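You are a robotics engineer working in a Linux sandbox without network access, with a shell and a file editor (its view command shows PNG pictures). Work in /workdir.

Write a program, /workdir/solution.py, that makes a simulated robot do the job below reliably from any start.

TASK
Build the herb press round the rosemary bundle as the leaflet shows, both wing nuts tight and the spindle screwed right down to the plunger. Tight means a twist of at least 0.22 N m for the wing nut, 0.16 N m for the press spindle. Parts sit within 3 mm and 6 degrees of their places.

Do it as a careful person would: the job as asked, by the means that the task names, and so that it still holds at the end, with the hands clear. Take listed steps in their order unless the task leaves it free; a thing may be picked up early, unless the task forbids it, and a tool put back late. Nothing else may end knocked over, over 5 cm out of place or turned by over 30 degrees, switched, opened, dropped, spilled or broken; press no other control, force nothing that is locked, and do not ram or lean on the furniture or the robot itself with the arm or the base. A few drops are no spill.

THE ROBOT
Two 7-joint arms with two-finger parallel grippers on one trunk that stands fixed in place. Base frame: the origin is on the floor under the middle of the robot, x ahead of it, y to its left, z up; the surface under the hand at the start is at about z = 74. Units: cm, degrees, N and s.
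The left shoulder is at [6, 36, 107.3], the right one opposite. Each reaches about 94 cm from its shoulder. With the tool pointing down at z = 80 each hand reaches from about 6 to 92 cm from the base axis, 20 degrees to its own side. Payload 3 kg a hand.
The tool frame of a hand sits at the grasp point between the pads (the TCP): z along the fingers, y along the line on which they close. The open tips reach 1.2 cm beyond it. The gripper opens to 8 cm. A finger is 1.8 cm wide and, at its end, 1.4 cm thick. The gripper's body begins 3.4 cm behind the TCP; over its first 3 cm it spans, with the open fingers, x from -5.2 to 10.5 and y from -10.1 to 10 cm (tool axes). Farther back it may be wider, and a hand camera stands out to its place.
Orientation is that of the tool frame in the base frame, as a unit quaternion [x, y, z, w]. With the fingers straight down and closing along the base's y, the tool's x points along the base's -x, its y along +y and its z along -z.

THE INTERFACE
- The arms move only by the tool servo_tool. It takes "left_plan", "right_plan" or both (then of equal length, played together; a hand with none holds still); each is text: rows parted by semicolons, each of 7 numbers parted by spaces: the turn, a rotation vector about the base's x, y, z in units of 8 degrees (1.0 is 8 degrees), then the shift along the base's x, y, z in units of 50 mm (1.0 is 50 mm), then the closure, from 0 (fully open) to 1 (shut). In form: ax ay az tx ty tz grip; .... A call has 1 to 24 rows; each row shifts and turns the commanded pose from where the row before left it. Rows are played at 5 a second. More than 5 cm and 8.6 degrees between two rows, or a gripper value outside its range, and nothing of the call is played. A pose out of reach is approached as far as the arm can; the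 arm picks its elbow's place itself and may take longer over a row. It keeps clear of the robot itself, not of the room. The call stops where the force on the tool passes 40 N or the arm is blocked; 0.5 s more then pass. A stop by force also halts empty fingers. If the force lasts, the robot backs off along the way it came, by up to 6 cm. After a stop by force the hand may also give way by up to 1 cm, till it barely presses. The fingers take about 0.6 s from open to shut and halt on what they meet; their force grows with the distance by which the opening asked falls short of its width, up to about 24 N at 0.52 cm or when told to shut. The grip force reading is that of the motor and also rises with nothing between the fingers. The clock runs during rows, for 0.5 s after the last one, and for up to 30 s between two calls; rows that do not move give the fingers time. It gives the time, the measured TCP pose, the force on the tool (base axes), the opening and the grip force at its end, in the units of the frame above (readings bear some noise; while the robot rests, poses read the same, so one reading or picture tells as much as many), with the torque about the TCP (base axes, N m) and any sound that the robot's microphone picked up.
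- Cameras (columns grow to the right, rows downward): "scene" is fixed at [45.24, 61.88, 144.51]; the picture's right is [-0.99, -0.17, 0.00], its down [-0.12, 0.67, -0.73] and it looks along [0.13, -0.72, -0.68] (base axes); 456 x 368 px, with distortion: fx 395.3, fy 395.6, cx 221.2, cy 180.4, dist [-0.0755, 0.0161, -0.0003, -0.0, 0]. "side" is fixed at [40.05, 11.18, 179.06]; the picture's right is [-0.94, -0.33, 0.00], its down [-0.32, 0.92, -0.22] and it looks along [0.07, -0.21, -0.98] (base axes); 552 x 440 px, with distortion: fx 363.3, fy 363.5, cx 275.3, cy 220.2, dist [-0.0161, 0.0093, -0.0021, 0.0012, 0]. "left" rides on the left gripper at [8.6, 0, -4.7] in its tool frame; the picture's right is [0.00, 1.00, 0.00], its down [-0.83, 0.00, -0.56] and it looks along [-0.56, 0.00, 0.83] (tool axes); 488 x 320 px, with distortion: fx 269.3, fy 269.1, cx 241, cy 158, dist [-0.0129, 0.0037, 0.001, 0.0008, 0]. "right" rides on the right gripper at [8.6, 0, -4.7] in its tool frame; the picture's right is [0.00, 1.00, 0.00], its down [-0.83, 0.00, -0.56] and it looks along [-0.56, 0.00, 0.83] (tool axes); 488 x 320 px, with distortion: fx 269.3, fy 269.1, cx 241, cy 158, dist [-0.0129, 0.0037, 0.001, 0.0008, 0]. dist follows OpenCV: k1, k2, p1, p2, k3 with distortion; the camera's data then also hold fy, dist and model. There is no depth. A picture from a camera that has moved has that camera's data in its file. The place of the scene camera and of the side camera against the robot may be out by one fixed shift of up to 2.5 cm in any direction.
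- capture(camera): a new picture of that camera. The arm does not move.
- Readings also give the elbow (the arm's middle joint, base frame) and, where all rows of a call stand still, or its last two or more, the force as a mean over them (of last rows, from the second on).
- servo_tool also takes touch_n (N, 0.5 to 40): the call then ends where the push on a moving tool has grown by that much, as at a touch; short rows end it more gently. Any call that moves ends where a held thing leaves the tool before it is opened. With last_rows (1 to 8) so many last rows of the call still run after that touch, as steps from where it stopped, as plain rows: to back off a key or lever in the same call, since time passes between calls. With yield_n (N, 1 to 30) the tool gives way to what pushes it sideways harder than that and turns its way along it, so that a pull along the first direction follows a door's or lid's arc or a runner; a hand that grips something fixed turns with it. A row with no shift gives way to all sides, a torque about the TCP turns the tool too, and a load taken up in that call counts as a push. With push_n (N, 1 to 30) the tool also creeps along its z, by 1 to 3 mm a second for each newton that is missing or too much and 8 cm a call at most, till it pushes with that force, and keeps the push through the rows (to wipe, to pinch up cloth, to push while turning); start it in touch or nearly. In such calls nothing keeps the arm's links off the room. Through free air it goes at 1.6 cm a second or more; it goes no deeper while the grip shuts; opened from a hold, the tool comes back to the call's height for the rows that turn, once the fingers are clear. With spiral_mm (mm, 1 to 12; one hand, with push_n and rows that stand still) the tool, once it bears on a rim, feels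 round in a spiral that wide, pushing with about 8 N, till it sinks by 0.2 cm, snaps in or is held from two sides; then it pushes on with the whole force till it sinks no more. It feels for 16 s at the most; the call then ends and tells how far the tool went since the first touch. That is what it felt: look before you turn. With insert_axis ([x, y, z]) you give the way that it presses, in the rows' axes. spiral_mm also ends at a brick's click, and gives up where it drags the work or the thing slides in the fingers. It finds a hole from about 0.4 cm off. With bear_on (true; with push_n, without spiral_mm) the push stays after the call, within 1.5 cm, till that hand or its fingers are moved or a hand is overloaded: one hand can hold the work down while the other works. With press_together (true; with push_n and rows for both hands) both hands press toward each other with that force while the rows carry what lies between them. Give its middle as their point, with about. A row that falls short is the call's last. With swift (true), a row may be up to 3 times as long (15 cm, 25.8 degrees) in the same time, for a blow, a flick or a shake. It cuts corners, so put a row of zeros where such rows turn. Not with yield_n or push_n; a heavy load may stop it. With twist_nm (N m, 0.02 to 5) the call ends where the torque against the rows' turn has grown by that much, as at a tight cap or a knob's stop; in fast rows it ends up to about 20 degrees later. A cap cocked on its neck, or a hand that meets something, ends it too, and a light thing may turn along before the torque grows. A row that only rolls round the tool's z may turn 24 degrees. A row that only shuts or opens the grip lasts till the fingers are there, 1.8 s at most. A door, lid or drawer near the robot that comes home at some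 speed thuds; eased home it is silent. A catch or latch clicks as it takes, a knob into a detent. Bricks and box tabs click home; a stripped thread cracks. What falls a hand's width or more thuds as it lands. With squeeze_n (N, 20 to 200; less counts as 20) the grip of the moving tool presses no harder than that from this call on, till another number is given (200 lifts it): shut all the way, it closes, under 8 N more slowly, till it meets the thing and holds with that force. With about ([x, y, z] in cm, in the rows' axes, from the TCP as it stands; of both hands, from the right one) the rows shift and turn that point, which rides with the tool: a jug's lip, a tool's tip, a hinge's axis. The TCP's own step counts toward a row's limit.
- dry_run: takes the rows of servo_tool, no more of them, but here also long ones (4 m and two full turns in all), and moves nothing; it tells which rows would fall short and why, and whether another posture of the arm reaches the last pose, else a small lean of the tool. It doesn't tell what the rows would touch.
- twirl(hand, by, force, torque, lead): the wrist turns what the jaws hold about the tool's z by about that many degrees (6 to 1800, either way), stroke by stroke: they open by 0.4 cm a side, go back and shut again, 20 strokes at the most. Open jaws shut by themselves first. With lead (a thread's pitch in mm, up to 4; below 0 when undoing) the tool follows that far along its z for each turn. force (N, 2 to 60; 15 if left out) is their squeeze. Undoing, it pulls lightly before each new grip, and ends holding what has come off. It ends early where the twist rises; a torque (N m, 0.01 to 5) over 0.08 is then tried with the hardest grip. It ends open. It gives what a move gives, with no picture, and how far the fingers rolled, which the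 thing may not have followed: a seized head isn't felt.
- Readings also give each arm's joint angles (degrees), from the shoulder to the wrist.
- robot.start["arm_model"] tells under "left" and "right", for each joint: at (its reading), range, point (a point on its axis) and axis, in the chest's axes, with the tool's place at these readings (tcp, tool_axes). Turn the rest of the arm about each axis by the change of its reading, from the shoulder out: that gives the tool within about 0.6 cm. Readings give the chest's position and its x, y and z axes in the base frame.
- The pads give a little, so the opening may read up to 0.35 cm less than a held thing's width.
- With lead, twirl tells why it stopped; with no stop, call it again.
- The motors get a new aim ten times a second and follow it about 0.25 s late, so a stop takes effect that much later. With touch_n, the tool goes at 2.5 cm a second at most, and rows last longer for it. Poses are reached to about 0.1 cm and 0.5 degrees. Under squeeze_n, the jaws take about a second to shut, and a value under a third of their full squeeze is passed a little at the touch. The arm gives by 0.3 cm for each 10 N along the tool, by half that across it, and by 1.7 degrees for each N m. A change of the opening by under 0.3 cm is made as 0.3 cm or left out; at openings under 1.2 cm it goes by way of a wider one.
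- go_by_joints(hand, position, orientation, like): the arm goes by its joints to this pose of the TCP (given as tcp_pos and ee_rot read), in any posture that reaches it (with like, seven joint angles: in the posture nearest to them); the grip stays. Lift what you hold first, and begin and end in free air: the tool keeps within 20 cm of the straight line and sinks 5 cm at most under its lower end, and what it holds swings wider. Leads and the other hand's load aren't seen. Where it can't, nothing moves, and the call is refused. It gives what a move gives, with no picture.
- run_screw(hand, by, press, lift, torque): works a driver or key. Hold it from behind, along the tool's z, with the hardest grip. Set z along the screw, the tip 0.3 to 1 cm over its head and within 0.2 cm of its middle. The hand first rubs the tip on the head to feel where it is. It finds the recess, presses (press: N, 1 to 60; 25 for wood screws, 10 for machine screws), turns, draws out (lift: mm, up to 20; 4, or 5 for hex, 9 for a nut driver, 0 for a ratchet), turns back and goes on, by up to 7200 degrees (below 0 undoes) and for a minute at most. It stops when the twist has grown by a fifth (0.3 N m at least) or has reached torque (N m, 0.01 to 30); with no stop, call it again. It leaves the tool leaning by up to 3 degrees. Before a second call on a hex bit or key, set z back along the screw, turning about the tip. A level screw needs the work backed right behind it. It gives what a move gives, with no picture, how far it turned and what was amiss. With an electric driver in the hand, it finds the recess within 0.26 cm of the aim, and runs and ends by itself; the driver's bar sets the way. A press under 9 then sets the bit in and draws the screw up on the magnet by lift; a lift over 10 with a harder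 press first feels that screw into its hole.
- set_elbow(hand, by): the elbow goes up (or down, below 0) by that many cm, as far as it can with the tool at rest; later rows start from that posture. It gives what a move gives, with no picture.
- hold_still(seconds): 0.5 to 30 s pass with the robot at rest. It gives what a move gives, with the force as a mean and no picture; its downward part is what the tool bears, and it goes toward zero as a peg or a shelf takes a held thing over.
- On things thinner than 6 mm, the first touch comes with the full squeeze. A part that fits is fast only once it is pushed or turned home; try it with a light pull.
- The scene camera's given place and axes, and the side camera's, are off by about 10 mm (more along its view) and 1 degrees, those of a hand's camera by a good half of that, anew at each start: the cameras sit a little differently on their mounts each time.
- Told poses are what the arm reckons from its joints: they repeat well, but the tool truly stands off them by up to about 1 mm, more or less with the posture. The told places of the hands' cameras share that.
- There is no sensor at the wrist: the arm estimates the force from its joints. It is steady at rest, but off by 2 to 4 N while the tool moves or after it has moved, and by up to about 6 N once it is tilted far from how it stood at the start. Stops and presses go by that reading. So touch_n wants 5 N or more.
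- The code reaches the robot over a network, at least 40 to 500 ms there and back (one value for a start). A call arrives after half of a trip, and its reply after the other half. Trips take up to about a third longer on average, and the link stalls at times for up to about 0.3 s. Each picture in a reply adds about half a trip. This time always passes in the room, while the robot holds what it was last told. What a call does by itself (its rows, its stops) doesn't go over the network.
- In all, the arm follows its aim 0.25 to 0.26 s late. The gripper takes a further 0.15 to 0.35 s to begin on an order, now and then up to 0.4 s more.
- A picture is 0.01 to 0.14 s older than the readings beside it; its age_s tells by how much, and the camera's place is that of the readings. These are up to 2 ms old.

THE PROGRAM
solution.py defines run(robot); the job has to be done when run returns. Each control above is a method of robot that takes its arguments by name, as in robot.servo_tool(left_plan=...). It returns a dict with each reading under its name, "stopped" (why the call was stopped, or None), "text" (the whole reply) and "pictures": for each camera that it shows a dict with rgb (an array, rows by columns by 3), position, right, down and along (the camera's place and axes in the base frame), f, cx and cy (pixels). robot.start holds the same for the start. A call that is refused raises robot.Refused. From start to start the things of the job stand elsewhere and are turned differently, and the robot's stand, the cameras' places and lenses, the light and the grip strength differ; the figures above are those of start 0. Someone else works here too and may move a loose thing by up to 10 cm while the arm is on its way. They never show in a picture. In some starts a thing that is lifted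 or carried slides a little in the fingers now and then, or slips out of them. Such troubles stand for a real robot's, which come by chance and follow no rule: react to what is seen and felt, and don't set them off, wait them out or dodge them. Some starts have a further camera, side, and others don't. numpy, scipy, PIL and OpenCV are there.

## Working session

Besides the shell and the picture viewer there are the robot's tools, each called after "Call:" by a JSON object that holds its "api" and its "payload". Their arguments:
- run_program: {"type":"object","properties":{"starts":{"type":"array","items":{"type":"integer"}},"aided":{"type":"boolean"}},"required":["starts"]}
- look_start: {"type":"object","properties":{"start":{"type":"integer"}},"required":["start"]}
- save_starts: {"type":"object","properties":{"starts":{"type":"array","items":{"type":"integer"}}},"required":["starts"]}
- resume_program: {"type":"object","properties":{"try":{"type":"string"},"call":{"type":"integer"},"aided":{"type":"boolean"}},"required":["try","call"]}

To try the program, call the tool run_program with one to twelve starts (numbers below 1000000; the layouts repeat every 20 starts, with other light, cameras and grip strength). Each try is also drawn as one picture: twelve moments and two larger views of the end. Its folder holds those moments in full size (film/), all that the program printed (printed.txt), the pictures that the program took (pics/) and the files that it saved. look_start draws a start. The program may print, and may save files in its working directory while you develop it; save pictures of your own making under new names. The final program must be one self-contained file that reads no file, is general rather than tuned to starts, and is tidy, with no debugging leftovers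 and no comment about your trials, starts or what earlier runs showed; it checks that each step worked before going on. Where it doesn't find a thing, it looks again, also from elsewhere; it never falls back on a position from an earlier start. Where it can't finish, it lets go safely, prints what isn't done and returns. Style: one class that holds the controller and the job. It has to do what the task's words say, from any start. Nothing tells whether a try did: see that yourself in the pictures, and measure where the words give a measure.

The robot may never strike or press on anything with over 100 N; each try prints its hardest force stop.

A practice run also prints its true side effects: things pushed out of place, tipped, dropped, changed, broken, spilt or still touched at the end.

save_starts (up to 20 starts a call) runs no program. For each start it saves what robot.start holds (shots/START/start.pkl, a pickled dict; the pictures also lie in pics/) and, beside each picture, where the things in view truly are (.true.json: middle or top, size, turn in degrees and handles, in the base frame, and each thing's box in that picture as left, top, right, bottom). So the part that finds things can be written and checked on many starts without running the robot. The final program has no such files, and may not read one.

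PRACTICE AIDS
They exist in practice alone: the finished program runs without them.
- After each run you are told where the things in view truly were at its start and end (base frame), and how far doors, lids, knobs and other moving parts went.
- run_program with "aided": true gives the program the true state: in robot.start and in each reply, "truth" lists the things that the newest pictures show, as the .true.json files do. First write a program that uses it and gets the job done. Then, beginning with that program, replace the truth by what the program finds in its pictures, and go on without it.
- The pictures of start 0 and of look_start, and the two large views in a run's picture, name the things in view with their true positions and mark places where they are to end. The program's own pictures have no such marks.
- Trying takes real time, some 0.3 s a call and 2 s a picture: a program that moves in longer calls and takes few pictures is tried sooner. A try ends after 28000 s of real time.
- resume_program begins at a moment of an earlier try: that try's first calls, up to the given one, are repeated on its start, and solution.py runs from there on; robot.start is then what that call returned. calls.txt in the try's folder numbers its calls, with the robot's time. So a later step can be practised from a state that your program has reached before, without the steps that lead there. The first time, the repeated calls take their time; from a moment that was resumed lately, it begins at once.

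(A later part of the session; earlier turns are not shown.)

Call:
{"api": "run_program", "payload": {"starts": [1012,1013,1014,1015,1016,1017,1018,1019,1020,1021,1022,1023]}}

```text
start 1012: the program ran to its end; ended at 1082 s after 538 calls; force stops 0; side effects: none; picture: runs/044_start1012/film.png
truly, at the start (base frame, cm): press base middle [70.9, -12.3, 81.5], turned 165.0 degrees; drip pan middle [55.3, 11.2, 76.4], turned 95.0 degrees; drain disc middle [72.6, 30.0, 75.8], turned 137.0 degrees; sieve tube middle [66.2, 5.9, 77.8], turned -154.0 degrees; rosemary bundle middle [76.9, 19.2, 77.3], turned 71.0 degrees; red plunger middle [84.5, 13.7, 76.5], turned 76.0 degrees; wooden crossbar middle [59.9, -41.8, 75.7], turned -95.0 degrees; black sleeve middle [78.5, -35.4, 80.3], turned -95.0 degrees; black sleeve middle [77.9, -42.4, 80.3], turned -95.0 degrees; wing nut middle [72.1, -36.6, 75.6], turned 16.0 degrees; wing nut middle [67.6, -47.8, 75.6], turned 135.0 degrees; press spindle middle [75.2, -57.7, 75.9], turned -90.0 degrees; parts board middle [70.7, -43.8, 76.1], turned -95.0 degrees; parts board middle [69.8, 18.5, 74.4], turned -84.0 degrees
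truly, at the end (base frame, cm): press base middle [68.9, -10.0, 81.5], turned 157.0 degrees; drip pan middle [69.0, -10.0, 77.2], turned 133.0 degrees; drain disc middle [69.0, -9.9, 77.0], turned 128.0 degrees; sieve tube middle [69.0, -10.0, 80.2], turned -148.0 degrees; rosemary bundle middle [68.9, -10.1, 79.7], turned 69.0 degrees; red plunger middle [69.0, -10.0, 83.9], turned 33.0 degrees; wooden crossbar middle [68.9, -10.1, 87.5], turned -23.0 degrees; black sleeve middle [61.7, -7.0, 81.1], turned -97.0 degrees; black sleeve middle [76.1, -13.1, 81.1], turned -91.0 degrees; wing nut middle [61.7, -7.0, 89.1], turned 105.0 degrees; wing nut middle [76.1, -13.1, 89.1], turned -89.0 degrees; press spindle middle [68.9, -10.1, 89.8], turned -65.0 degrees; parts board middle [70.8, -43.9, 76.1], turned -95.0 degrees; folded teal t-shirt middle [75.3, 59.6, 76.9], turned -89.0 degrees; folded grey t-shirt middle [77.0, 60.1, 74.9], turned -91.0 degrees
The press is built, with both wing nuts and the spindle tight.

start 1013: the program ran to its end; ended at 1047 s after 498 calls; force stops 0; side effects: none; picture: runs/044_start1013/film.png
truly, at the start (base frame, cm): press base middle [55.3, 9.6, 81.5], turned -129.0 degrees; drip pan middle [50.7, 34.7, 76.4], turned -88.0 degrees; drain disc middle [52.0, 46.3, 75.8], turned -170.0 degrees; sieve tube middle [63.0, 50.6, 77.8], turned -157.0 degrees; rosemary bundle middle [69.4, 41.7, 77.3], turned -138.0 degrees; red plunger middle [68.2, 30.6, 76.5], turned -47.0 degrees; wooden crossbar middle [51.1, -20.0, 75.7], turned 83.0 degrees; black sleeve middle [65.4, -8.9, 80.3], turned -85.0 degrees; black sleeve middle [66.0, -15.9, 80.3], turned -85.0 degrees; wing nut middle [59.1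, -9.2, 75.6], turned -26.0 degrees; wing nut middle [60.1, -19.5, 75.6], turned 21.0 degrees; press spindle middle [69.6, -21.6, 76.4], turned 119.0 degrees; parts board middle [58.4, 41.1, 74.4], turned -88.0 degrees; parts board middle [59.1, -18.5, 76.1], turned -85.0 degrees; leaflet middle [90.3, 3.2, 87.3], turned -85.0 degrees
truly, at the end (base frame, cm): press base middle [55.3, 9.6, 81.5], turned -129.0 degrees; drip pan middle [55.4, 9.5, 77.2], turned -150.0 degrees; drain disc middle [55.4, 9.5, 77.0], turned 121.0 degrees; sieve tube middle [55.4, 9.6, 80.2], turned -127.0 degrees; red plunger middle [55.4, 9.6, 83.9], turned -72.0 degrees; wooden crossbar middle [55.3, 9.6, 87.5], turned 52.0 degrees; black sleeve middle [60.2, 15.7, 81.1], turned -83.0 degrees; black sleeve middle [50.5, 3.5, 81.1], turned -87.0 degrees; wing nut middle [50.4, 3.5, 89.1], turned -57.0 degrees; wing nut middle [60.2, 15.7, 89.1], turned -57.0 degrees; press spindle middle [55.3, 9.6, 89.8], turned -172.0 degrees; parts board middle [58.4, 41.1, 74.4], turned -88.0 degrees; parts board middle [59.2, -18.5, 76.1], turned -86.0 degrees
The press is built, with both wing nuts and the spindle tight.

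start 1014: the program ran to its end; ended at 1073 s after 566 calls; force stops 0; side effects: none; picture: runs/044_start1014/film.png
truly, at the start (base frame, cm): press base middle [62.6, -4.4, 81.5], turned -74.0 degrees; drip pan middle [52.1, 27.4, 76.4], turned 69.0 degrees; drain disc middle [57.6, 40.7, 75.7], turned -149.0 degrees; sieve tube middle [67.0, 41.8, 77.5], turned 7.0 degrees; rosemary bundle middle [74.9, 32.2, 77.3], turned -19.0 degrees; red plunger middle [75.0, 13.5, 76.5], turned -16.0 degrees; wooden crossbar middle [59.8, -41.6, 75.7], turned -56.0 degrees; black sleeve middle [72.1, -23.5, 80.3], turned -86.0 degrees; black sleeve middle [72.6, -30.5, 80.3], turned -86.0 degrees; wing nut middle [65.8, -24.8, 75.6], turned 48.0 degrees; wing nut middle [62.0, -29.5, 75.6], turned -16.0 degrees; press spindle middle [73.7, -42.7, 76.4], turned 138.0 degrees; parts board middle [65.9, 26.7, 74.4], turned -90.0 degrees; parts board middle [65.7, -32.9, 76.1], turned -86.0 degrees; leaflet middle [97.0, 3.7, 87.3], turned -83.0 degrees
truly, at the end (base frame, cm): press base middle [62.3, -2.7, 81.5], turned -79.0 degrees; drip pan middle [62.3, -2.7, 77.2], turned 66.0 degrees; drain disc middle [62.3, -2.8, 77.0], turned 117.0 degrees; sieve tube middle [62.3, -2.8, 80.2], turned 14.0 degrees; red plunger middle [62.3, -2.8, 83.9], turned 21.0 degrees; wooden crossbar middle [62.3, -2.8, 87.5], turned -79.0 degrees; black sleeve middle [63.8, -10.4, 81.1], turned -93.0 degrees; black sleeve middle [60.8, 5.0, 81.1], turned -78.0 degrees; wing nut middle [60.8, 5.0, 89.1], turned 80.0 degrees; wing nut middle [63.8, -10.3, 89.1], turned -82.0 degrees; press spindle middle [62.3, -2.8, 89.8], turned -123.0 degrees; parts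 board middle [65.7, -32.9, 76.1], turned -86.0 degrees; parts board middle [65.9, 26.7, 74.4], turned -90.0 degrees; folded teal t-shirt middle [70.3, 69.6, 76.9], turned -89.0 degrees; folded grey t-shirt middle [72.0, 70.1, 74.9], turned -91.0 degrees
The press is built, with both wing nuts and the spindle tight.

start 1015: the program ran to its end; ended at 1089 s after 554 calls; force stops 0; side effects: none; picture: runs/044_start1015/film.png
truly, at the start (base frame, cm): press base middle [70.5, 7.0, 81.5], turned -127.0 degrees; drip pan middle [61.1, 42.9, 76.4], turned 44.0 degrees; drain disc middle [77.2, 45.0, 75.8], turned 176.0 degrees; sieve tube middle [84.4, 43.8, 77.8], turned -7.0 degrees; rosemary bundle middle [86.2, 36.0, 77.3], turned 174.0 degrees; red plunger middle [87.4, 25.1, 76.5], turned -139.0 degrees; wooden crossbar middle [58.9, -25.3, 75.5], turned 79.0 degrees; black sleeve middle [83.8, -13.5, 80.3], turned -97.0 degrees; black sleeve middle [83.0, -20.4, 80.3], turned -97.0 degrees; wing nut middle [71.6, -13.7, 75.6], turned -180.0 degrees; wing nut middle [66.7, -19.1, 75.6], turned 83.0 degrees; press spindle middle [75.6, -33.8, 76.2], turned -81.0 degrees; parts board middle [75.8, -21.6, 76.1], turned -97.0 degrees; parts board middle [75.9, 37.5, 74.4], turned -93.0 degrees
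truly, at the end (base frame, cm): press base middle [63.3, 8.0, 81.5], turned -126.0 degrees; drip pan middle [63.4, 8.1, 77.2], turned -53.0 degrees; drain disc middle [63.3, 8.1, 77.0], turned 127.0 degrees; sieve tube middle [63.4, 8.1, 80.2], turned 28.0 degrees; rosemary bundle middle [63.3, 8.1, 79.7], turned -178.0 degrees; red plunger middle [63.4, 8.0, 83.9], turned -125.0 degrees; wooden crossbar middle [63.2, 8.0, 87.5], turned 54.0 degrees; black sleeve middle [67.8, 14.4, 81.1], turned -98.0 degrees; black sleeve middle [58.7, 1.7, 81.1], turned -104.0 degrees; wing nut middle [58.7, 1.7, 89.1], turned 105.0 degrees; wing nut middle [67.9, 14.3, 89.1], turned 139.0 degrees; press spindle middle [63.2, 8.0, 89.8], turned 128.0 degrees; parts board middle [75.9, 37.5, 74.4], turned -93.0 degrees
The press is built, with both wing nuts and the spindle tight.

start 1016: the program ran to its end; ended at 1213 s after 614 calls; force stops 1, the hardest at 40 N; side effects: none; picture: runs/044_start1016/film.png
truly, at the start (base frame, cm): press base middle [68.8, 1.9, 81.5], turned -27.0 degrees; drip pan middle [59.2, 20.5, 76.4], turned -2.0 degrees; drain disc middle [55.7, 43.4, 75.8], turned 166.0 degrees; sieve tube middle [73.3, 43.8, 77.8], turned 30.0 degrees; rosemary bundle middle [70.6, 26.9, 77.3], turned -53.0 degrees; red plunger middle [74.7, 17.5, 76.2], turned -12.0 degrees; wooden crossbar middle [49.6, -16.2, 75.5], turned -97.0 degrees; black sleeve middle [72.6, -18.1, 80.3], turned -97.0 degrees; black sleeve middle [71.6, -25.0, 80.3], turned -97.0 degrees; wing nut middle [63.9, -18.2, 75.6], turned 70.0 degrees; wing nut middle [59.9, -32.0, 75.6], turned 118.0 degrees; press spindle middle [68.8, -36.6, 76.4], turned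 144.0 degrees; parts board middle [64.4, -26.1, 76.1], turned -97.0 degrees; parts board middle [64.2, 32.9, 74.4], turned -94.0 degrees
truly, at the end (base frame, cm): press base middle [68.7, 1.9, 81.5], turned -27.0 degrees; drip pan middle [68.7, 1.9, 77.2], turned -1.0 degrees; drain disc middle [68.7, 1.9, 77.0], turned 147.0 degrees; sieve tube middle [68.8, 1.9, 80.2], turned 8.0 degrees; rosemary bundle middle [68.7, 1.8, 79.7], turned -56.0 degrees; red plunger middle [68.8, 1.8, 83.9], turned 36.0 degrees; wooden crossbar middle [68.7, 1.9, 87.5], turned -27.0 degrees; black sleeve middle [61.7, 5.4, 81.1], turned -97.0 degrees; black sleeve middle [75.7, -1.6, 81.1], turned -104.0 degrees; wing nut middle [75.7, -1.7, 89.1], turned -81.0 degrees; wing nut middle [61.8, 5.4, 89.1], turned 102.0 degrees; press spindle middle [68.7, 1.9, 89.8], turned -116.0 degrees; parts board middle [64.2, 32.9, 74.4], turned -94.0 degrees; parts board middle [64.1, -25.3, 76.1], turned -98.0 degrees
The press is built, with both wing nuts and the spindle tight.

start 1017: the program ran to its end; ended at 988 s after 506 calls; force stops 0; side effects: none; picture: runs/044_start1017/film.png
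truly, at the start (base frame, cm): press base middle [60.1, 10.7, 81.5], turned -11.0 degrees; drip pan middle [58.8, 29.8, 76.4], turned -84.0 degrees; drain disc middle [73.7, 49.7, 75.8], turned -110.0 degrees; sieve tube middle [57.2, 43.0, 77.8], turned 116.0 degrees; rosemary bundle middle [71.3, 38.7, 77.3], turned -39.0 degrees; red plunger middle [79.2, 36.0, 76.5], turned -127.0 degrees; wooden crossbar middle [55.8, -21.3, 75.7], turned -91.0 degrees; black sleeve middle [73.9, -13.7, 80.3], turned -91.0 degrees; black sleeve middle [73.8, -20.7, 80.3], turned -91.0 degrees; wing nut middle [61.5, -19.0, 75.6], turned -143.0 degrees; wing nut middle [60.9, -24.1, 75.6], turned -68.0 degrees; press spindle middle [62.0, -32.1, 76.4], turned 92.0 degrees; parts board middle [65.5, 40.0, 74.4], turned -84.0 degrees; parts board middle [66.8, -22.5, 76.1], turned -91.0 degrees; leaflet middle [95.9, 17.9, 87.3], turned -85.0 degrees
truly, at the end (base frame, cm): press base middle [60.1, 10.7, 81.5], turned -11.0 degrees; drip pan middle [60.1, 10.7, 77.2], turned -18.0 degrees; drain disc middle [60.1, 10.8, 77.0], turned -94.0 degrees; sieve tube middle [60.1, 10.7, 80.2], turned 98.0 degrees; rosemary bundle middle [60.0, 10.8, 79.7], turned -56.0 degrees; red plunger middle [60.1, 10.8, 83.9], turned -165.0 degrees; wooden crossbar middle [60.0, 10.7, 87.5], turned -11.0 degrees; black sleeve middle [67.7, 9.2, 81.1], turned -96.0 degrees; black sleeve middle [52.4, 12.1, 81.1], turned -98.0 degrees; wing nut middle [52.4, 12.1, 89.1], turned 122.0 degrees; wing nut middle [67.7, 9.2, 89.1], turned 102.0 degrees; press spindle middle [60.0, 10.7, 89.8], turned -52.0 degrees; parts board middle [65.5, 40.0, 74.4], turned -84.0 degrees; parts board middle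 [66.9, -22.4, 76.1], turned -91.0 degrees
The press is built, with both wing nuts and the spindle tight.

start 1018: the program ran to its end; ended at 1055 s after 577 calls; force stops 1, the hardest at 40 N; side effects: none; picture: runs/044_start1018/film.png
truly, at the start (base frame, cm): press base middle [68.6, -13.6, 81.5], turned 38.0 degrees; drip pan middle [76.0, 9.6, 76.4], turned 85.0 degrees; drain disc middle [53.7, 31.8, 75.8], turned -114.0 degrees; sieve tube middle [61.7, 27.4, 77.8], turned -172.0 degrees; rosemary bundle middle [63.6, 17.3, 77.3], turned -40.0 degrees; red plunger middle [66.2, 10.4, 76.5], turned -91.0 degrees; wooden crossbar middle [49.8, -47.7, 75.6], turned 106.0 degrees; black sleeve middle [72.2, -32.5, 80.3], turned -87.0 degrees; black sleeve middle [72.6, -39.4, 80.3], turned -87.0 degrees; wing nut middle [53.5, -29.4, 75.6], turned 161.0 degrees; wing nut middle [60.2, -40.0, 75.6], turned 105.0 degrees; press spindle middle [66.0, -50.1, 76.5], turned -94.0 degrees; parts board middle [63.4, 19.5, 74.4], turned -91.0 degrees; parts board middle [65.7, -41.9, 76.1], turned -87.0 degrees
truly, at the end (base frame, cm): press base middle [67.1, -12.6, 81.5], turned 37.0 degrees; drip pan middle [67.2, -12.6, 77.2], turned 130.0 degrees; drain disc middle [67.2, -12.5, 77.0], turned -117.0 degrees; sieve tube middle [67.2, -12.5, 80.2], turned -131.0 degrees; rosemary bundle middle [67.2, -12.5, 79.7], turned -76.0 degrees; red plunger middle [67.3, -12.5, 83.9], turned -109.0 degrees; wooden crossbar middle [67.1, -12.6, 87.5], turned 37.0 degrees; black sleeve middle [73.3, -7.9, 81.1], turned -83.0 degrees; black sleeve middle [60.9, -17.3, 81.1], turned -81.0 degrees; wing nut middle [73.4, -7.9, 89.1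], turned 84.0 degrees; wing nut middle [60.9, -17.3, 89.1], turned -110.0 degrees; press spindle middle [67.1, -12.6, 89.8], turned 81.0 degrees; parts board middle [65.7, -41.9, 76.1], turned -87.0 degrees; folded teal t-shirt middle [70.3, 59.6, 76.9], turned -89.0 degrees; folded grey t-shirt middle [72.0, 60.1, 74.9], turned -91.0 degrees
The press is built, with both wing nuts and the spindle tight.

start 1019: the program ran to its end; ended at 6961 s after 3046 calls; force stops 0; side effects: none; picture: runs/044_start1019/film.png
truly, at the start (base frame, cm): press base middle [69.2, 9.0, 81.5], turned 0.0 degrees; drip pan middle [62.1, 25.7, 76.4], turned -59.0 degrees; drain disc middle [50.1, 48.4, 75.8], turned 41.0 degrees; sieve tube middle [59.6, 51.4, 77.5], turned -11.0 degrees; rosemary bundle middle [66.5, 40.6, 77.3], turned -164.0 degrees; red plunger middle [76.4, 30.9, 76.5], turned 42.0 degrees; wooden crossbar middle [50.5, -11.4, 75.7], turned -117.0 degrees; black sleeve middle [72.4, -12.2, 80.3], turned -90.0 degrees; black sleeve middle [72.4, -19.2, 80.3], turned -90.0 degrees; wing nut middle [62.0, -6.4, 74.8], turned -145.0 degrees; wing nut middle [60.1, -22.8, 75.6], turned -2.0 degrees; press spindle middle [64.5, -34.7, 75.9], turned -25.0 degrees; parts board middle [64.7, 36.3, 74.4], turned -91.0 degrees; parts board middle [65.4, -21.2, 76.1], turned -90.0 degrees
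truly, at the end (base frame, cm): press base middle [62.5, 7.2, 81.5], turned -12.0 degrees; drip pan middle [62.5, 7.2, 77.2], turned -35.0 degrees; drain disc middle [62.5, 7.2, 77.0], turned 35.0 degrees; sieve tube middle [59.6, 51.4, 77.5], turned -11.0 degrees; rosemary bundle middle [66.5, 40.6, 77.3], turned -164.0 degrees; red plunger middle [76.4, 30.9, 76.5], turned 42.0 degrees; wooden crossbar middle [50.5, -11.4, 75.7], turned -117.0 degrees; black sleeve middle [72.4, -12.2, 80.3], turned -90.0 degrees; black sleeve middle [72.4, -19.2, 80.3], turned -90.0 degrees; wing nut middle [62.0, -6.4, 74.8], turned -145.0 degrees; wing nut middle [60.1, -22.8, 75.6], turned -2.0 degrees; press spindle middle [64.5, -34.7, 75.9], turned -25.0 degrees; parts board middle [64.7, 36.3, 74.4], turned -91.0 degrees; parts board middle [65.4, -21.2, 76.1], turned -90.0 degrees
Stopped: the tube won't go into its place.
Not fitted: tube, bundle, plunger, sleeve, sleeve, crossbar, nut, nut, spindle.

start 1020: the program ran to its end; ended at 1184 s after 552 calls; force stops 1, the hardest at 40 N; side effects: none; picture: runs/044_start1020/film.png
truly, at the start (base frame, cm): press base middle [67.1, -14.5, 81.5], turned 77.0 degrees; drip pan middle [47.1, 20.8, 76.4], turned -82.0 degrees; drain disc middle [72.7, 10.5, 75.8], turned 24.0 degrees; sieve tube middle [60.8, 27.9, 77.8], turned 63.0 degrees; rosemary bundle middle [69.9, 19.7, 77.3], turned 152.0 degrees; red plunger middle [63.9, 8.5, 76.5], turned -78.0 degrees; wooden crossbar middle [49.8, -44.9, 75.7], turned -86.0 degrees; black sleeve middle [67.1, -35.6, 80.3], turned -86.0 degrees; black sleeve middle [67.7, -42.6, 80.3], turned -86.0 degrees; wing nut middle [61.2, -33.8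, 75.6], turned -163.0 degrees; wing nut middle [61.6, -42.4, 75.6], turned 18.0 degrees; press spindle middle [77.1, -46.2, 76.0], turned 22.0 degrees; parts board middle [60.8, -45.1, 76.1], turned -86.0 degrees; parts board middle [59.1, 16.7, 74.4], turned -78.0 degrees
truly, at the end (base frame, cm): press base middle [65.9, -12.5, 81.5], turned 74.0 degrees; drip pan middle [65.9, -12.5, 77.2], turned -117.0 degrees; drain disc middle [65.9, -12.5, 77.0], turned -17.0 degrees; sieve tube middle [65.9, -12.4, 80.2], turned 49.0 degrees; rosemary bundle middle [65.9, -12.4, 79.7], turned 152.0 degrees; red plunger middle [65.9, -12.4, 83.9], turned -49.0 degrees; wooden crossbar middle [65.9, -12.4, 87.5], turned -106.0 degrees; black sleeve middle [63.7, -20.0, 81.1], turned -88.0 degrees; black sleeve middle [68.0, -5.0, 81.1], turned -88.0 degrees; wing nut middle [63.7, -20.0, 89.1], turned -95.0 degrees; wing nut middle [68.0, -5.0, 89.1], turned -84.0 degrees; press spindle middle [65.9, -12.4, 89.8], turned 161.0 degrees; parts board middle [60.9, -45.1, 76.1], turned -86.0 degrees; folded teal t-shirt middle [65.4, 59.6, 76.9], turned -89.0 degrees; folded grey t-shirt middle [67.1, 60.1, 74.9], turned -91.0 degrees
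The press is built, with both wing nuts and the spindle tight.

start 1021: the program ran to its end; ended at 1132 s after 610 calls; force stops 0; side effects: none; picture: runs/044_start1021/film.png
truly, at the start (base frame, cm): press base middle [58.7, -4.3, 81.5], turned 26.0 degrees; drip pan middle [47.9, 17.8, 76.3], turned -180.0 degrees; drain disc middle [48.4, 32.4, 75.8], turned 139.0 degrees; sieve tube middle [69.6, 33.8, 77.8], turned 16.0 degrees; rosemary bundle middle [70.9, 23.8, 77.3], turned -93.0 degrees; red plunger middle [59.9, 18.6, 76.5], turned 42.0 degrees; wooden crossbar middle [51.7, -36.8, 75.7], turned -96.0 degrees; black sleeve middle [67.5, -26.9, 80.3], turned -91.0 degrees; black sleeve middle [67.3, -33.9, 80.3], turned -91.0 degrees; wing nut middle [58.9, -24.6, 75.6], turned -85.0 degrees; wing nut middle [60.7, -37.1, 75.6], turned -37.0 degrees; press spindle middle [71.1, -41.0, 76.4], turned 0.0 degrees; parts board middle [60.3, -35.8, 76.1], turned -91.0 degrees; parts board middle [58.8, 31.5, 74.4], turned -94.0 degrees; leaflet middle [91.4, 0.3, 87.3], turned -93.0 degrees
truly, at the end (base frame, cm): press base middle [58.7, -4.3, 81.5], turned 27.0 degrees; drip pan middle [58.7, -4.3, 77.2], turned 89.0 degrees; drain disc middle [58.8, -4.2, 77.0], turned 178.0 degrees; sieve tube middle [58.7, -4.3, 80.2], turned 42.0 degrees; red plunger middle [58.7, -4.3, 83.9], turned 72.0 degrees; wooden crossbar middle [58.7, -4.4, 87.5], turned -153.0 degrees; black sleeve middle [51.8, -7.8, 81.1], turned -89.0 degrees; black sleeve middle [65.7, -0.8, 81.1], turned -87.0 degrees; wing nut middle [65.7, -0.8, 89.1], turned -91.0 degrees; wing nut middle [51.7, -7.8, 89.1], turned -76.0 degrees; press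 spindle middle [58.7, -4.4, 89.8], turned 38.0 degrees; parts board middle [60.3, -35.8, 76.1], turned -91.0 degrees; parts board middle [58.7, 31.5, 74.4], turned -94.0 degrees; folded teal t-shirt middle [65.4, 69.6, 76.9], turned -89.0 degrees; folded grey t-shirt middle [67.1, 70.1, 74.9], turned -91.0 degrees
The disc has slipped out of the fingers.
The nut has slipped out of the fingers.
The press is built, with both wing nuts and the spindle tight.

start 1022: the program ran to its end; ended at 1344 s after 573 calls; force stops 0; side effects: none; picture: runs/044_start1022/film.png
truly, at the start (base frame, cm): press base middle [59.2, 6.9, 81.5], turned -162.0 degrees; drip pan middle [41.6, 32.2, 76.4], turned 89.0 degrees; drain disc middle [61.1, 45.4, 75.8], turned 11.0 degrees; sieve tube middle [52.5, 36.2, 77.8], turned -72.0 degrees; rosemary bundle middle [61.4, 36.2, 77.3], turned -134.0 degrees; red plunger middle [61.3, 27.1, 76.5], turned 116.0 degrees; wooden crossbar middle [44.9, -23.6, 75.7], turned 104.0 degrees; black sleeve middle [63.3, -22.1, 80.3], turned -99.0 degrees; black sleeve middle [62.2, -29.0, 80.3], turned -99.0 degrees; wing nut middle [54.5, -18.1, 75.6], turned -127.0 degrees; wing nut middle [56.0, -29.4, 75.6], turned -130.0 degrees; press spindle middle [72.4, -31.3, 75.9], turned 174.0 degrees; parts board middle [55.0, -29.9, 76.1], turned -99.0 degrees; parts board middle [51.7, 36.3, 74.4], turned -90.0 degrees; leaflet middle [87.5, 0.2, 87.3], turned -93.0 degrees
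truly, at the end (base frame, cm): press base middle [59.2, 6.9, 81.5], turned -162.0 degrees; drip pan middle [59.2, 6.9, 77.2], turned 100.0 degrees; drain disc middle [59.2, 7.0, 77.0], turned -29.0 degrees; sieve tube middle [59.2, 6.9, 80.2], turned -54.0 degrees; rosemary bundle middle [59.2, 7.0, 79.7], turned -110.0 degrees; red plunger middle [59.2, 6.8, 83.9], turned 128.0 degrees; wooden crossbar middle [59.2, 6.8, 87.5], turned 19.0 degrees; black sleeve middle [66.6, 9.4, 81.1], turned -100.0 degrees; black sleeve middle [51.8, 4.4, 81.1], turned -100.0 degrees; wing nut middle [66.6, 9.3, 89.1], turned -87.0 degrees; wing nut middle [51.8, 4.4, 89.1], turned 111.0 degrees; press spindle middle [59.2, 6.8, 89.8], turned 143.0 degrees; parts board middle [51.7, 36.3, 74.4], turned -90.0 degrees; parts board middle [55.0, -30.0, 76.1], turned -99.0 degrees; folded teal t-shirt middle [60.3, 74.6, 76.9], turned -89.0 degrees; folded grey t-shirt middle [62.0, 75.1, 74.9], turned -91.0 degrees
The disc has slipped out of the fingers.
The nut has slipped out of the fingers.
The press is built, with both wing nuts and the spindle tight.

start 1023: the program ran to its end; ended at 1409 s after 682 calls; force stops 1, the hardest at 40 N; side effects: none; picture: runs/044_start1023/film.png
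truly, at the start (base frame, cm): press base middle [76.7, 2.9, 81.5], turned -10.0 degrees; drip pan middle [59.7, 23.2, 76.4], turned 114.0 degrees; drain disc middle [86.0, 33.1, 75.8], turned 88.0 degrees; sieve tube middle [75.1, 42.2, 77.8], turned 31.0 degrees; rosemary bundle middle [76.0, 29.1, 77.3], turned -55.0 degrees; red plunger middle [75.8, 19.2, 76.5], turned 97.0 degrees; wooden crossbar middle [69.4, -38.9, 75.7], turned -58.0 degrees; black sleeve middle [81.0, -17.8, 80.3], turned -92.0 degrees; black sleeve middle [80.7, -24.8, 80.3], turned -92.0 degrees; wing nut middle [70.1, -13.3, 75.6], turned -171.0 degrees; wing nut middle [72.8, -22.9, 75.6], turned -155.0 degrees; press spindle middle [85.0, -28.8, 76.4], turned 89.0 degrees; parts board middle [73.6, -26.5, 76.1], turned -92.0 degrees; parts board middle [74.7, 31.9, 74.4], turned -96.0 degrees
truly, at the end (base frame, cm): press base middle [67.0, 1.8, 81.5], turned -22.0 degrees; drip pan middle [67.0, 1.9, 77.2], turned 112.0 degrees; drain disc middle [67.0, 1.8, 77.0], turned 106.0 degrees; sieve tube middle [67.0, 1.8, 80.2], turned -2.0 degrees; rosemary bundle middle [66.9, 1.9, 79.7], turned -70.0 degrees; red plunger middle [67.0, 1.8, 83.9], turned 78.0 degrees; wooden crossbar middle [67.0, 1.8, 87.5], turned -23.0 degrees; black sleeve middle [59.8, 4.8, 81.1], turned -97.0 degrees; black sleeve middle [74.1, -1.1, 81.1], turned -92.0 degrees; wing nut middle [74.2, -1.2, 89.1], turned -93.0 degrees; wing nut middle [59.8, 4.8, 89.1], turned -93.0 degrees; press spindle middle [67.0, 1.8, 89.8], turned -21.0 degrees; parts board middle [74.7, 31.9, 74.4], turned -96.0 degrees
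The press is built, with both wing nuts and the spindle tight.
```

View /workdir/runs/044_start1019/film.png

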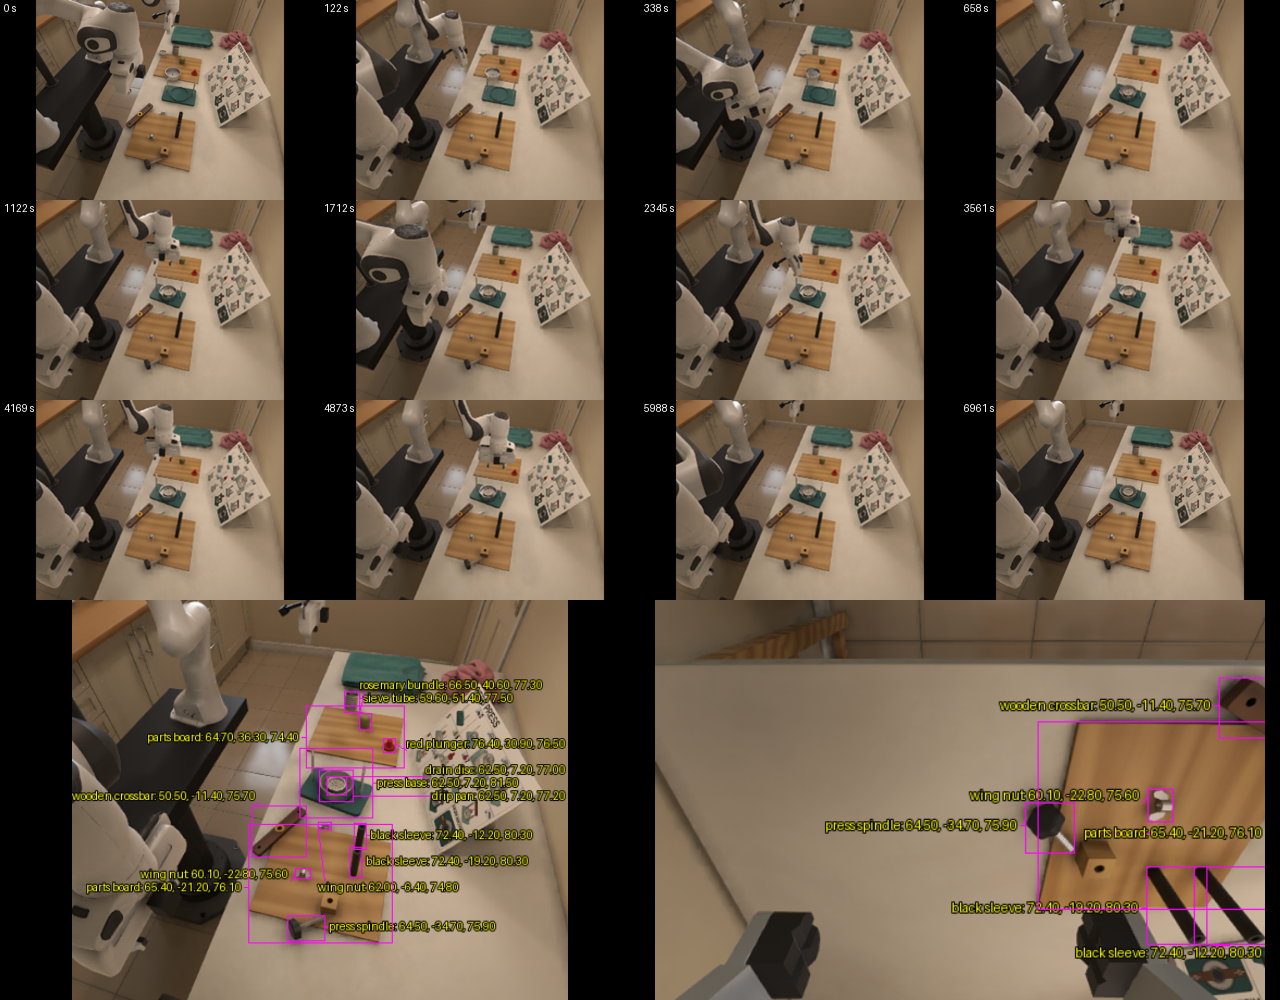

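```bash
cd /workdir; awk 'NR>=95 && NR<=330 {d=$2-p; printf "%s:%s(%.1f) ",$1,substr($4,1,3),d} {p=$2}' runs/044_start1019/calls.txt; echo; ls runs/044_start1019/pics/*.png | wc -l; ls runs/044_start1019/pics/*.png | sed -n '40,110p' | xargs -n1 basename | tr '\n' ' '
```

```text
95:ser(2.6) 96:ser(5.8) 97:ser(1.4) 98:cap(0.3) 99:set(2.2) 100:ser(3.5) 101:cap(0.3) 102:ser(3.1) 103:cap(0.4) 104:ser(6.3) 105:set(1.6) 106:ser(3.7) 107:cap(0.3) 108:ser(3.2) 109:cap(0.3) 110:ser(3.5) 111:cap(0.3) 112:set(2.8) 113:ser(3.8) 114:cap(0.3) 115:ser(3.3) 116:cap(0.3) 117:ser(3.5) 118:cap(0.3) 119:ser(2.9) 120:ser(1.7) 121:ser(3.4) 122:cap(0.3) 123:cap(0.6) 124:ser(2.7) 125:cap(0.3) 126:cap(0.6) 127:ser(3.7) 128:cap(0.3) 129:cap(0.6) 130:ser(7.3) 131:cap(0.4) 132:cap(0.5) 133:ser(2.5) 134:cap(0.3) 135:cap(0.6) 136:ser(5.0) 137:cap(0.3) 138:cap(0.6) 139:ser(3.3) 140:cap(0.3) 141:cap(0.6) 142:ser(6.6) 143:ser(1.6) 144:cap(0.3) 145:cap(0.6) 146:ser(11.7) 147:ser(4.0) 148:cap(0.3) 149:ser(3.3) 150:cap(0.3) 151:set(2.1) 152:ser(2.9) 153:cap(0.3) 154:ser(5.7) 155:cap(0.3) 156:ser(3.3) 157:cap(0.3) 158:ser(3.3) 159:cap(0.4) 160:set(2.6) 161:ser(4.1) 162:cap(0.3) 163:ser(3.4) 164:cap(0.3) 165:ser(2.9) 166:cap(0.3) 167:ser(5.4) 168:cap(0.3) 169:set(2.2) 170:ser(2.8) 171:cap(0.3) 172:ser(3.3) 173:cap(0.3) 174:dry(3.0) 175:ser(4.9) 176:cap(0.3) 177:ser(1.4) 178:ser(2.8) 179:ser(1.4) 180:ser(3.5) 181:ser(1.6) 182:ser(1.8) 183:set(1.8) 184:ser(2.8) 185:cap(0.3) 186:ser(3.5) 187:cap(0.3) 188:ser(3.3) 189:cap(0.3) 190:ser(7.9) 191:dry(0.3) 192:dry(0.3) 193:ser(4.7) 194:cap(0.3) 195:ser(1.4) 196:ser(2.8) 197:ser(1.5) 198:ser(3.2) 199:cap(0.3) 200:dry(0.7) 201:ser(3.7) 202:cap(0.3) 203:ser(1.3) 204:ser(1.9) 205:ser(2.6) 206:ser(1.8) 207:ser(1.9) 208:ser(1.6) 209:cap(0.3) 210:dry(1.8) 211:dry(0.3) 212:ser(3.5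) 213:cap(0.3) 214:ser(1.3) 215:ser(2.8) 216:ser(1.9) 217:ser(3.3) 218:cap(0.3) 219:dry(0.7) 220:ser(3.9) 221:cap(0.3) 222:ser(1.4) 223:ser(1.8) 224:ser(3.1) 225:ser(1.4) 226:ser(2.0) 227:ser(1.4) 228:cap(0.3) 229:ser(3.7) 230:cap(0.3) 231:ser(3.2) 232:cap(0.4) 233:ser(3.4) 234:cap(0.3) 235:ser(6.8) 236:cap(0.3) 237:ser(3.3) 238:cap(0.3) 239:set(2.0) 240:ser(2.8) 241:cap(0.3) 242:set(3.7) 243:ser(5.2) 244:cap(0.4) 245:ser(3.2) 246:cap(0.4) 247:ser(3.4) 248:cap(0.3) 249:ser(8.8) 250:cap(0.3) 251:ser(3.2) 252:cap(0.4) 253:ser(3.2) 254:cap(0.3) 255:ser(5.9) 256:cap(0.3) 257:ser(3.2) 258:cap(0.4) 259:ser(3.3) 260:cap(0.4) 261:ser(5.2) 262:cap(0.3) 263:ser(3.2) 264:cap(0.4) 265:ser(3.2) 266:cap(0.3) 267:ser(5.3) 268:ser(1.0) 269:ser(2.2) 270:cap(0.3) 271:cap(0.6) 272:ser(2.8) 273:cap(0.3) 274:cap(0.6) 275:ser(3.7) 276:cap(0.3) 277:cap(0.6) 278:ser(6.7) 279:cap(0.3) 280:cap(0.6) 281:ser(3.3) 282:cap(0.4) 283:cap(0.5) 284:ser(5.7) 285:cap(0.4) 286:cap(0.6) 287:ser(2.7) 288:cap(0.3) 289:cap(0.6) 290:ser(5.9) 291:ser(1.6) 292:cap(0.3) 293:cap(0.6) 294:ser(11.0) 295:ser(6.0) 296:ser(1.1) 297:cap(0.3) 298:ser(3.3) 299:cap(0.3) 300:ser(3.3) 301:cap(0.3) 302:ser(6.1) 303:set(1.6) 304:ser(3.7) 305:cap(0.3) 306:ser(3.3) 307:cap(0.3) 308:set(1.7) 309:ser(2.8) 310:cap(0.4) 311:set(2.8) 312:ser(4.4) 313:cap(0.3) 314:ser(3.3) 315:cap(0.3) 316:ser(3.3) 317:cap(0.3) 318:set(2.9) 319:ser(3.9) 320:cap(0.3) 321:ser(3.3) 322:cap(0.3) 323:ser(3.3) 324:cap(0.3) 325:ser(4.7) 326:ser(1.2) 327:ser(3.4) 328:cap(0.4) 329:cap(0.5) 330:ser(2.8) 
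1475
088_right.png 090_left.png 091_right.png 094_left.png 095_right.png 097_left.png 098_right.png 1001_left.png 1003_left.png 1005_left.png 1009_right.png 1011_right.png 1014_right.png 1016_right.png 1018_right.png 101_left.png 1020_right.png 1022_right.png 1025_right.png 1027_right.png 102_right.png 1033_left.png 1036_left.png 1038_left.png 1040_left.png 1042_left.png 1044_left.png 1047_left.png 1049_left.png 104_left.png 1051_left.png 1053_left.png 1055_left.png 1057_left.png 1059_left.png 105_right.png 1061_left.png 1063_left.png 1065_left.png 1069_left.png 1070_right.png 1072_left.png 1073_right.png 1075_left.png 1076_right.png 1078_left.png 1079_right.png 1081_left.png 1082_right.png 1084_left.png 1085_right.png 1087_left.png 1088_right.png 108_left.png 1091_left.png 1092_right.png 1096_left.png 1098_left.png 109_right.png 1101_left.png 1103_left.png 1106_left.png 1108_left.png 1110_left.png 1112_left.png 1114_left.png 1116_left.png 1118_left.png 1120_left.png 1124_left.png 1125_right.png 
```

```bash
cd /workdir && cat src/35_search.py
```

```text
def describe(view, white):
    """Adds to a view its maps: of what the fingers leave free, of the edges' directions and of the likeness to each colour."""
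    height, width = view.image.shape[:2]
    pixels = np.mgrid[:width:4, :height:4].T
    ways = apply(CAMERA, 30 * rays(view, pixels.reshape(-1, 2)))
    free = ~hidden(view.fingers, ways, CAMERA[:3, 3], grow=0.3).reshape(pixels.shape[:2])
    view.free = np.pad(np.kron(free, np.ones((4, 4)))[2:height - 2, 2:width - 2], 2).astype(np.float32)
    dx, dy = (cv2.Sobel(view.image, -1, *order, scale=0.125) / (view.image + 25) for order in ((1, 0), (0, 1)))
    xx, yy, xy = (dx * dx).sum(axis=2), (dy * dy).sum(axis=2), (dx * dy).sum(axis=2)
    field = np.dstack([xx - yy, 2 * xy, xx + yy]) * (view.free / (xx + yy + 0.04 ** 2))[..., None]
    view.fields = [cv2.GaussianBlur(field[..., :2], (0, 0), blur)[::2, ::2].copy() for blur in (2.5, 7)]
    shades, wide = tints(view.image, white), cv2.GaussianBlur(field, (0, 0), 4)
    likeness = {name: np.exp(-0.5 * (((shades - np.float32(mean)) / np.float32(spread)) ** 2).sum(axis=2))
                for name, (mean, spread) in COLOURS.items()}
    busy = np.clip((wide[..., 2] - np.hypot(wide[..., 0], wide[..., 1])) / 0.15, 0, 1)
    background = tints(cv2.resize(cv2.medianBlur(np.uint8(view.image[::2, ::2]), 21), (width, height)), white)
    distinct = np.clip(np.linalg.norm((shades - background) / (0.09, 0.14, 0.22), axis=2) - 0.25, 0, 1)
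    likeness["glinting"] = np.sqrt(busy * distinct) * (0.3 + 0.7 * likeness["steel"])
    likeness["mirroring"] = np.maximum(likeness["steel"], 0.25 + 0.35 * busy)
    view.likeness = {name: np.uint8(255 * like + 0.5) for name, like in likeness.items()}


def without(view, parts):
    """A copy of a view in whose maps the known parts are blanked out, but for the flat ones that others may lie on."""
    free = np.ones(view.image.shape[:2], np.float32)
    for part in parts:
        for s in part.solids[2 if part.kind == "base" else 1 if part.kind in FLOORS else 0:]:
            pixels, depth = project(view, apply(part.pose, s.points))
            if depth.min() > 3:
                cv2.fillConvexPoly(free, cv2.convexHull(pixels.round().astype(np.int32)), 0)
    return changed(view, free=view.free * cv2.erode(free, np.ones((5, 5))))


def thinned(count, most):
    return np.unique((np.arange(most) * 0.618034 % 1 * count).astype(int))[:count]


def look_scores(part, turn, spots, views, coarse=False):
    """How well the part, so turned and with its middle at each of the spots, meets the pictures' edges and colours."""
    edges, colours = np.zeros((2, len(spots), 2))
    skins = [(s.colour, s.skin[thinned(len(s.skin), 1 + 30 // len(part.solids))]) for s in part.solids]
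    tiles = np.unique(np.floor((spots[:, :2] - spots[:, :2].min(axis=0)) / 14) @ [100, 1], return_inverse=True)[1]
    for tile in range(tiles.max() + 1):
        chosen = np.nonzero(tiles == tile)[0]
        middle = spots[chosen].mean(axis=0)
        at, shifts = pose(middle - turn @ part.middle, turn), (spots[chosen] - middle)[:, None]
        for view in views:
            pixel, depth = project(view, middle)
            margin = view.focal[0] * (part.radius + np.abs(shifts).max()) / max(depth, 1)
            if not 3 < depth < 62 or (np.abs(pixel - view.centre) > view.centre + margin).any():
                continue
            points, tangents = contour(part.solids, apply(inverse(at), view.eye[:3, 3]))
            if not len(points):
                continue
            some = thinned(len(points), 64)
            world = apply(at, points[some])
            du, dv = unit(project(view, world + 0.02 * tangents[some] @ turn.T)[0] - project(view, world)[0]).T
            pixels = project(view, world + shifts)[0]
            field, free = sample(view.fields[1 if coarse or depth < 14 else 0], pixels / 2), sample(view.free, pixels)
            met = field[..., 0] * (dv * dv - du * du) - field[..., 1] * 2 * du * dv
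            edges[chosen] += np.mean([free * met, free], axis=2).T
            for colour, skin in skins:
                pixels = project(view, apply(at, skin) + shifts)[0]
                free = sample(view.free, pixels)
                colours[chosen] += np.mean([free * sample(view.likeness[colour], pixels) / 255, free], axis=2).T / len(skins)
    least = min(0.6 * len(views), 1.2 + 0.25 * len(views)) or 1
    return edges[:, 0] / np.maximum(edges[:, 1], least), colours[:, 0] / np.maximum(colours[:, 1], least)


def ground(places, floors):
    """The height of the table, or of a flat thing on it, at each place."""
    height = np.full(places.shape[:-1], TABLE)
    for floor in floors:
        plate, local = floor.solids[0], (places[..., :2] - floor.pose[:2, 3]) @ floor.pose[:2, :2]
        height[(np.abs(local) < plate.outline.max(axis=0)).all(axis=-1)] = TABLE + plate.z1
    return height


def resting(part, turn, places, floors):
    """Where the middle of a part, so turned, comes to rest at each place."""
    points = (part.cloud - part.middle) @ turn.T
    points = points[points[:, 2] < points[:, 2].min() + 1.7]
    points = np.vstack([points[thinned(len(points), 80)], points[points[:, 2].argmin()]])
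    return np.column_stack([places, (ground(places[:, None] + points[:, :2], floors) - points[:, 2]).max(axis=1)])


def grid(low, high, step):
    """Points that fill a box of any dimension."""
    return np.mgrid[tuple(slice(a, b + 1e-6, step) for a, b in zip(low, high))].reshape(len(low), -1).T


def overlap(part, others):
    """The share of a part that, even if lifted a little, lies within the ground or within other known things.

    For a nut the pan counts as full, since what it mirrors looks much like one.
    """
    points = apply(part.pose, part.cloud[thinned(len(part.cloud), 150)]) + 0.2 * Z
    near = [other for other in others
            if other.score > LIKELY and np.linalg.norm(centre(other) - centre(part)) < other.radius + part.radius]
    inside = points[:, 2] < ground(points, [other for other in near if other.kind in FLOORS]) - 0.2
    for other in near:
        own = apply(inverse(other.pose), points)
        inside |= hidden(other.solids[other.kind in FLOORS:], own, own + 0.01 * Z, grow=-0.2)
        if (part.kind, other.kind) == ("nut", "pan"):
            inside |= (np.linalg.norm(own[:, :2], axis=1) < 5.1) & (own[:, 2] < 3.4)
    return inside.mean()


def rate(part, views, slack, others, **how):
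    """Fits a part to the views and gives it a score, near 1 where its edges and colours are all there and it has room."""
    share = fit_pose(part, views, slack, others, **how)
    colour = look_scores(part, part.pose[:3, :3], centre(part)[None], views)[1][0]
    part.score = share / FULL_SHARE * min(1, colour / 0.3) * np.clip(1.2 - 4 * overlap(part, others), 0, 1)
    return part.score


def best_fit(part, choices, views, others, slack=(1, 1, 0.4, 10, 10, 10), count=4, **how):
    """A copy of the part at the best of many poses, given as pairs of an orientation and spots for its middle."""
    options = []
    for turn, spots in choices:
        edges, colours = look_scores(part, turn, spots, views)
        merit = edges * (colours + 0.2)
        options.append((merit.max(), pose(spots[merit.argmax()] - turn @ part.middle, turn)))
    trials = [changed(part, pose=at) for _, at in sorted(options, key=lambda option: -option[0])[:count]]
    for keep in (1 + count // 5, 1):
        trials = sorted(trials, key=lambda trial: -rate(trial, views, slack, others, **how))[:keep]
    return trials[0]


def search(kind, views, area, others, tries=8):
    """The likeliest poses of a kind of part that rests within an area, as parts with a score, the best first."""
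    part, stances, found = make_part(kind, np.eye(4)), STANCES[kind], []
    floors = [other for other in others if other.kind in FLOORS and kind not in FLOORS]
    blanked = [without(view, others) for view in views]
    large = part.radius > 8
    places = grid(*area, 1.5 if large else 0.8)
    rough = np.zeros(len(places))
    for turn in stances.rough:
        edges, colours = look_scores(part, turn, resting(part, turn, places, floors), blanked, large)
        rough = np.maximum(rough, (np.maximum(edges, 0) + stances.lenience) * colours)
    while not found or (len(found) < tries and rough.max() > 0 and found[-1].score <= SURE):
        place = places[rough.argmax()]
        rough[np.linalg.norm(places - place, axis=1) < 2.5] = 0
        near = grid(place - 2.4, place + 2.4, 0.6) if part.radius > 4 else grid(place - 1.2, place + 1.2, 0.4)
        nearest = np.argsort([np.linalg.norm(view.eye[:3, 3] - [*place, TABLE]) for view in views])
        seeing = [k for k in nearest if in_sight(views[k], np.array([[*place, TABLE + 2]]))[0]][:6]
        choices = [(turn, resting(part, turn, near, floors)) for turn in stances.all]
        found.append(best_fit(part, choices, [blanked[k] for k in seeing], others))
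        found[-1].views = [views[k] for k in seeing]
    return sorted(found, key=lambda trial: -trial.score)


def right_way_round(board, views):
    """The pose of a board, turned by half a turn if its stand is seen better that way."""
    poses = [board.pose @ pose(turn=Z * flip) for flip in (0, 180)]
    return max(poses, key=lambda at: fit_pose(make_part("stand", at, board.solids[1:2]), views, (0.2, 0.2, 0.1, 1, 1, 2)))


def slid(part, view, slides, rolls):
    """A copy of a held part, moved down the pads and rolled about its axis by the amounts that the picture shows best."""
    down, trials = -unit(Z - view.tool[:3, 1] * view.tool[2, 1]), []
    for by, roll in product(slides, rolls):
        trial = changed(part, pose=shifted(part.pose, down * by) @ pose(turn=Z * roll))
        trial.score = fit_pose(trial, [view], (0.05, 0.05, 0.12, 0.2, 0.3, 1.5), (), view.tool, (2, 1.5, 1)) / FULL_SHARE
        points, tangents = visible_edges(view, trial, ())
        if len(points):
            match = match_edges(view, trial.pose, points, tangents, 1)
            across = np.abs(unit(match.pull) @ down)
            doubt = max(0.04 * by, -0.15 * by) + 0.002 * abs(roll)
            trials.append((trial, (match.met - 0.3) @ across, across.sum(), doubt))
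    most = max([5] + [count for _, _, count, _ in trials])
    return max(trials, key=lambda t: 0.5 * t[0].score + t[1] / most - t[3], default=[changed(part, score=0)])[0]


def swung(part, view, anyhow):
    """A copy of a held part at the best of the poses to which it may have swung, or tumbled anyhow, between the pads."""
    tool, held = view.tool, inverse(view.tool) @ part.pose
    swings = [pose(turn=[0, y, z]) for y in range(-48, 49, 8) for z in ((0, -20, 20, -40, 40) if anyhow else (0,))]
    rolls = [pose(turn=Z * roll) for roll in (range(0, 180, 20) if anyhow else (0,))]
    slides = grid((-1.5, 0, -0.9), (1.5, 0, 1.5), 0.3) @ tool[:3, :3].T
    poses = [tool @ swing @ held @ roll for swing in swings for roll in rolls]
    choices = [(at[:3, :3], apply(at, part.middle) + slides) for at in poses]
    return best_fit(part, choices, [view], (), LOOSE[anyhow], 6, axes=tool)


def find_leaflet(cloud, behind):
    """The leaflet, a card that stands like a tent behind some x, from the points seen in space."""
    cloud = cloud[(cloud[:, 2] > TABLE + 2) & (cloud[:, 0] > behind)]
    cloud = cloud[thinned(len(cloud), 600)]
    votes = [(0, 0.0, behind + 8, [-60, 60])]
    for yaw in range(-30, 31):
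        depth = cloud @ heading(yaw) - (cloud[:, 2] - TABLE) * LEAFLET.slope
        close = np.abs(depth - depth[:, None]) < 0.5
        if len(cloud) and close.sum(axis=1).max() > 8:
            k = close.sum(axis=1).argmax()
            low, high = np.percentile(cloud[close[k]] @ heading(yaw + 90), [4, 96])
            votes.append((close[k].sum(), yaw, depth[k], [min(low, high - LEAFLET.width), max(high, low + LEAFLET.width)]))
    _, yaw, depth, (low, high) = max(votes)
    section = LEAFLET.height * np.array([(0, 0), (2 * LEAFLET.slope, 0), (LEAFLET.slope, 1)])
    card = solid("white", section, -high, -low, place=pose(turn=X * 90), gap=1.0)
    return changed(make_part("leaflet", pose(TABLE * Z + (depth - 0.7) * heading(yaw), Z * yaw), [card]), score=1.0)


def spun(step, span=360, tilts=(0,), rolls=(0,)):
    """Orientations: rolled about the part's own axis, tilted about its x axis and then turned about the upright."""
    return [(pose(turn=Z * yaw) @ pose(turn=X * tilt) @ pose(turn=Z * roll))[:3, :3]
            for yaw in np.arange(0, span, step) for tilt in tilts for roll in rolls]


def round_stances(*fallen, span=360):
    upright = [np.eye(3)]
    return Record(rough=upright + spun(span / 6, span, fallen), lenience=0.05,
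                  all=upright + spun(45, tilts=[14]) + spun(12, span, fallen))


FULL_SHARE = 0.7
SURE, FAIR, LIKELY, MISSING = 0.8, 0.66, 0.45, 0.33
LOOSE = {False: (0.25, 0.05, 0.25, 1.5, 6, 1.5), True: (0.3, 0.15, 0.3, 10, 10, 10)}
FLOORS = ("left board", "right board", "base")
LEAFLET = Record(width=42, height=26.5, slope=0.364)
ODD_STANCES = spun(15, tilts=range(20, 181, 20), rolls=[90])
STANCES = {
    "left board": Record(rough=spun(8, 180), all=spun(3, 180), lenience=0.02),
    "right board": Record(rough=spun(8, 180), all=spun(3, 360), lenience=0.02),
    "base": Record(rough=spun(20, 180), all=spun(6, 180), lenience=0.1),
    "pan": round_stances(),
    "disc": round_stances(),
    "tube": round_stances(90, span=180),
    "bundle": round_stances(90, span=180),
    "plunger": round_stances(116),
    "sleeve": round_stances(90, span=180),
    "crossbar": Record(rough=spun(15, 180), all=spun(6, 180, tilts=[-90, -20, 0, 20, 90]), lenience=0.1),
    "nut": Record(rough=spun(90, tilts=[90]), lenience=0.3,
                  all=spun(20, 180) + spun(20, tilts=[90], rolls=[-54, -18, 0, 18, 54]) + spun(20, tilts=[123])),
    "spindle": Record(rough=spun(30, tilts=[75]), all=spun(15, 60) + spun(12, tilts=[70, 79], rolls=[-20, 0, 20]), lenience=0.1),
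}
```

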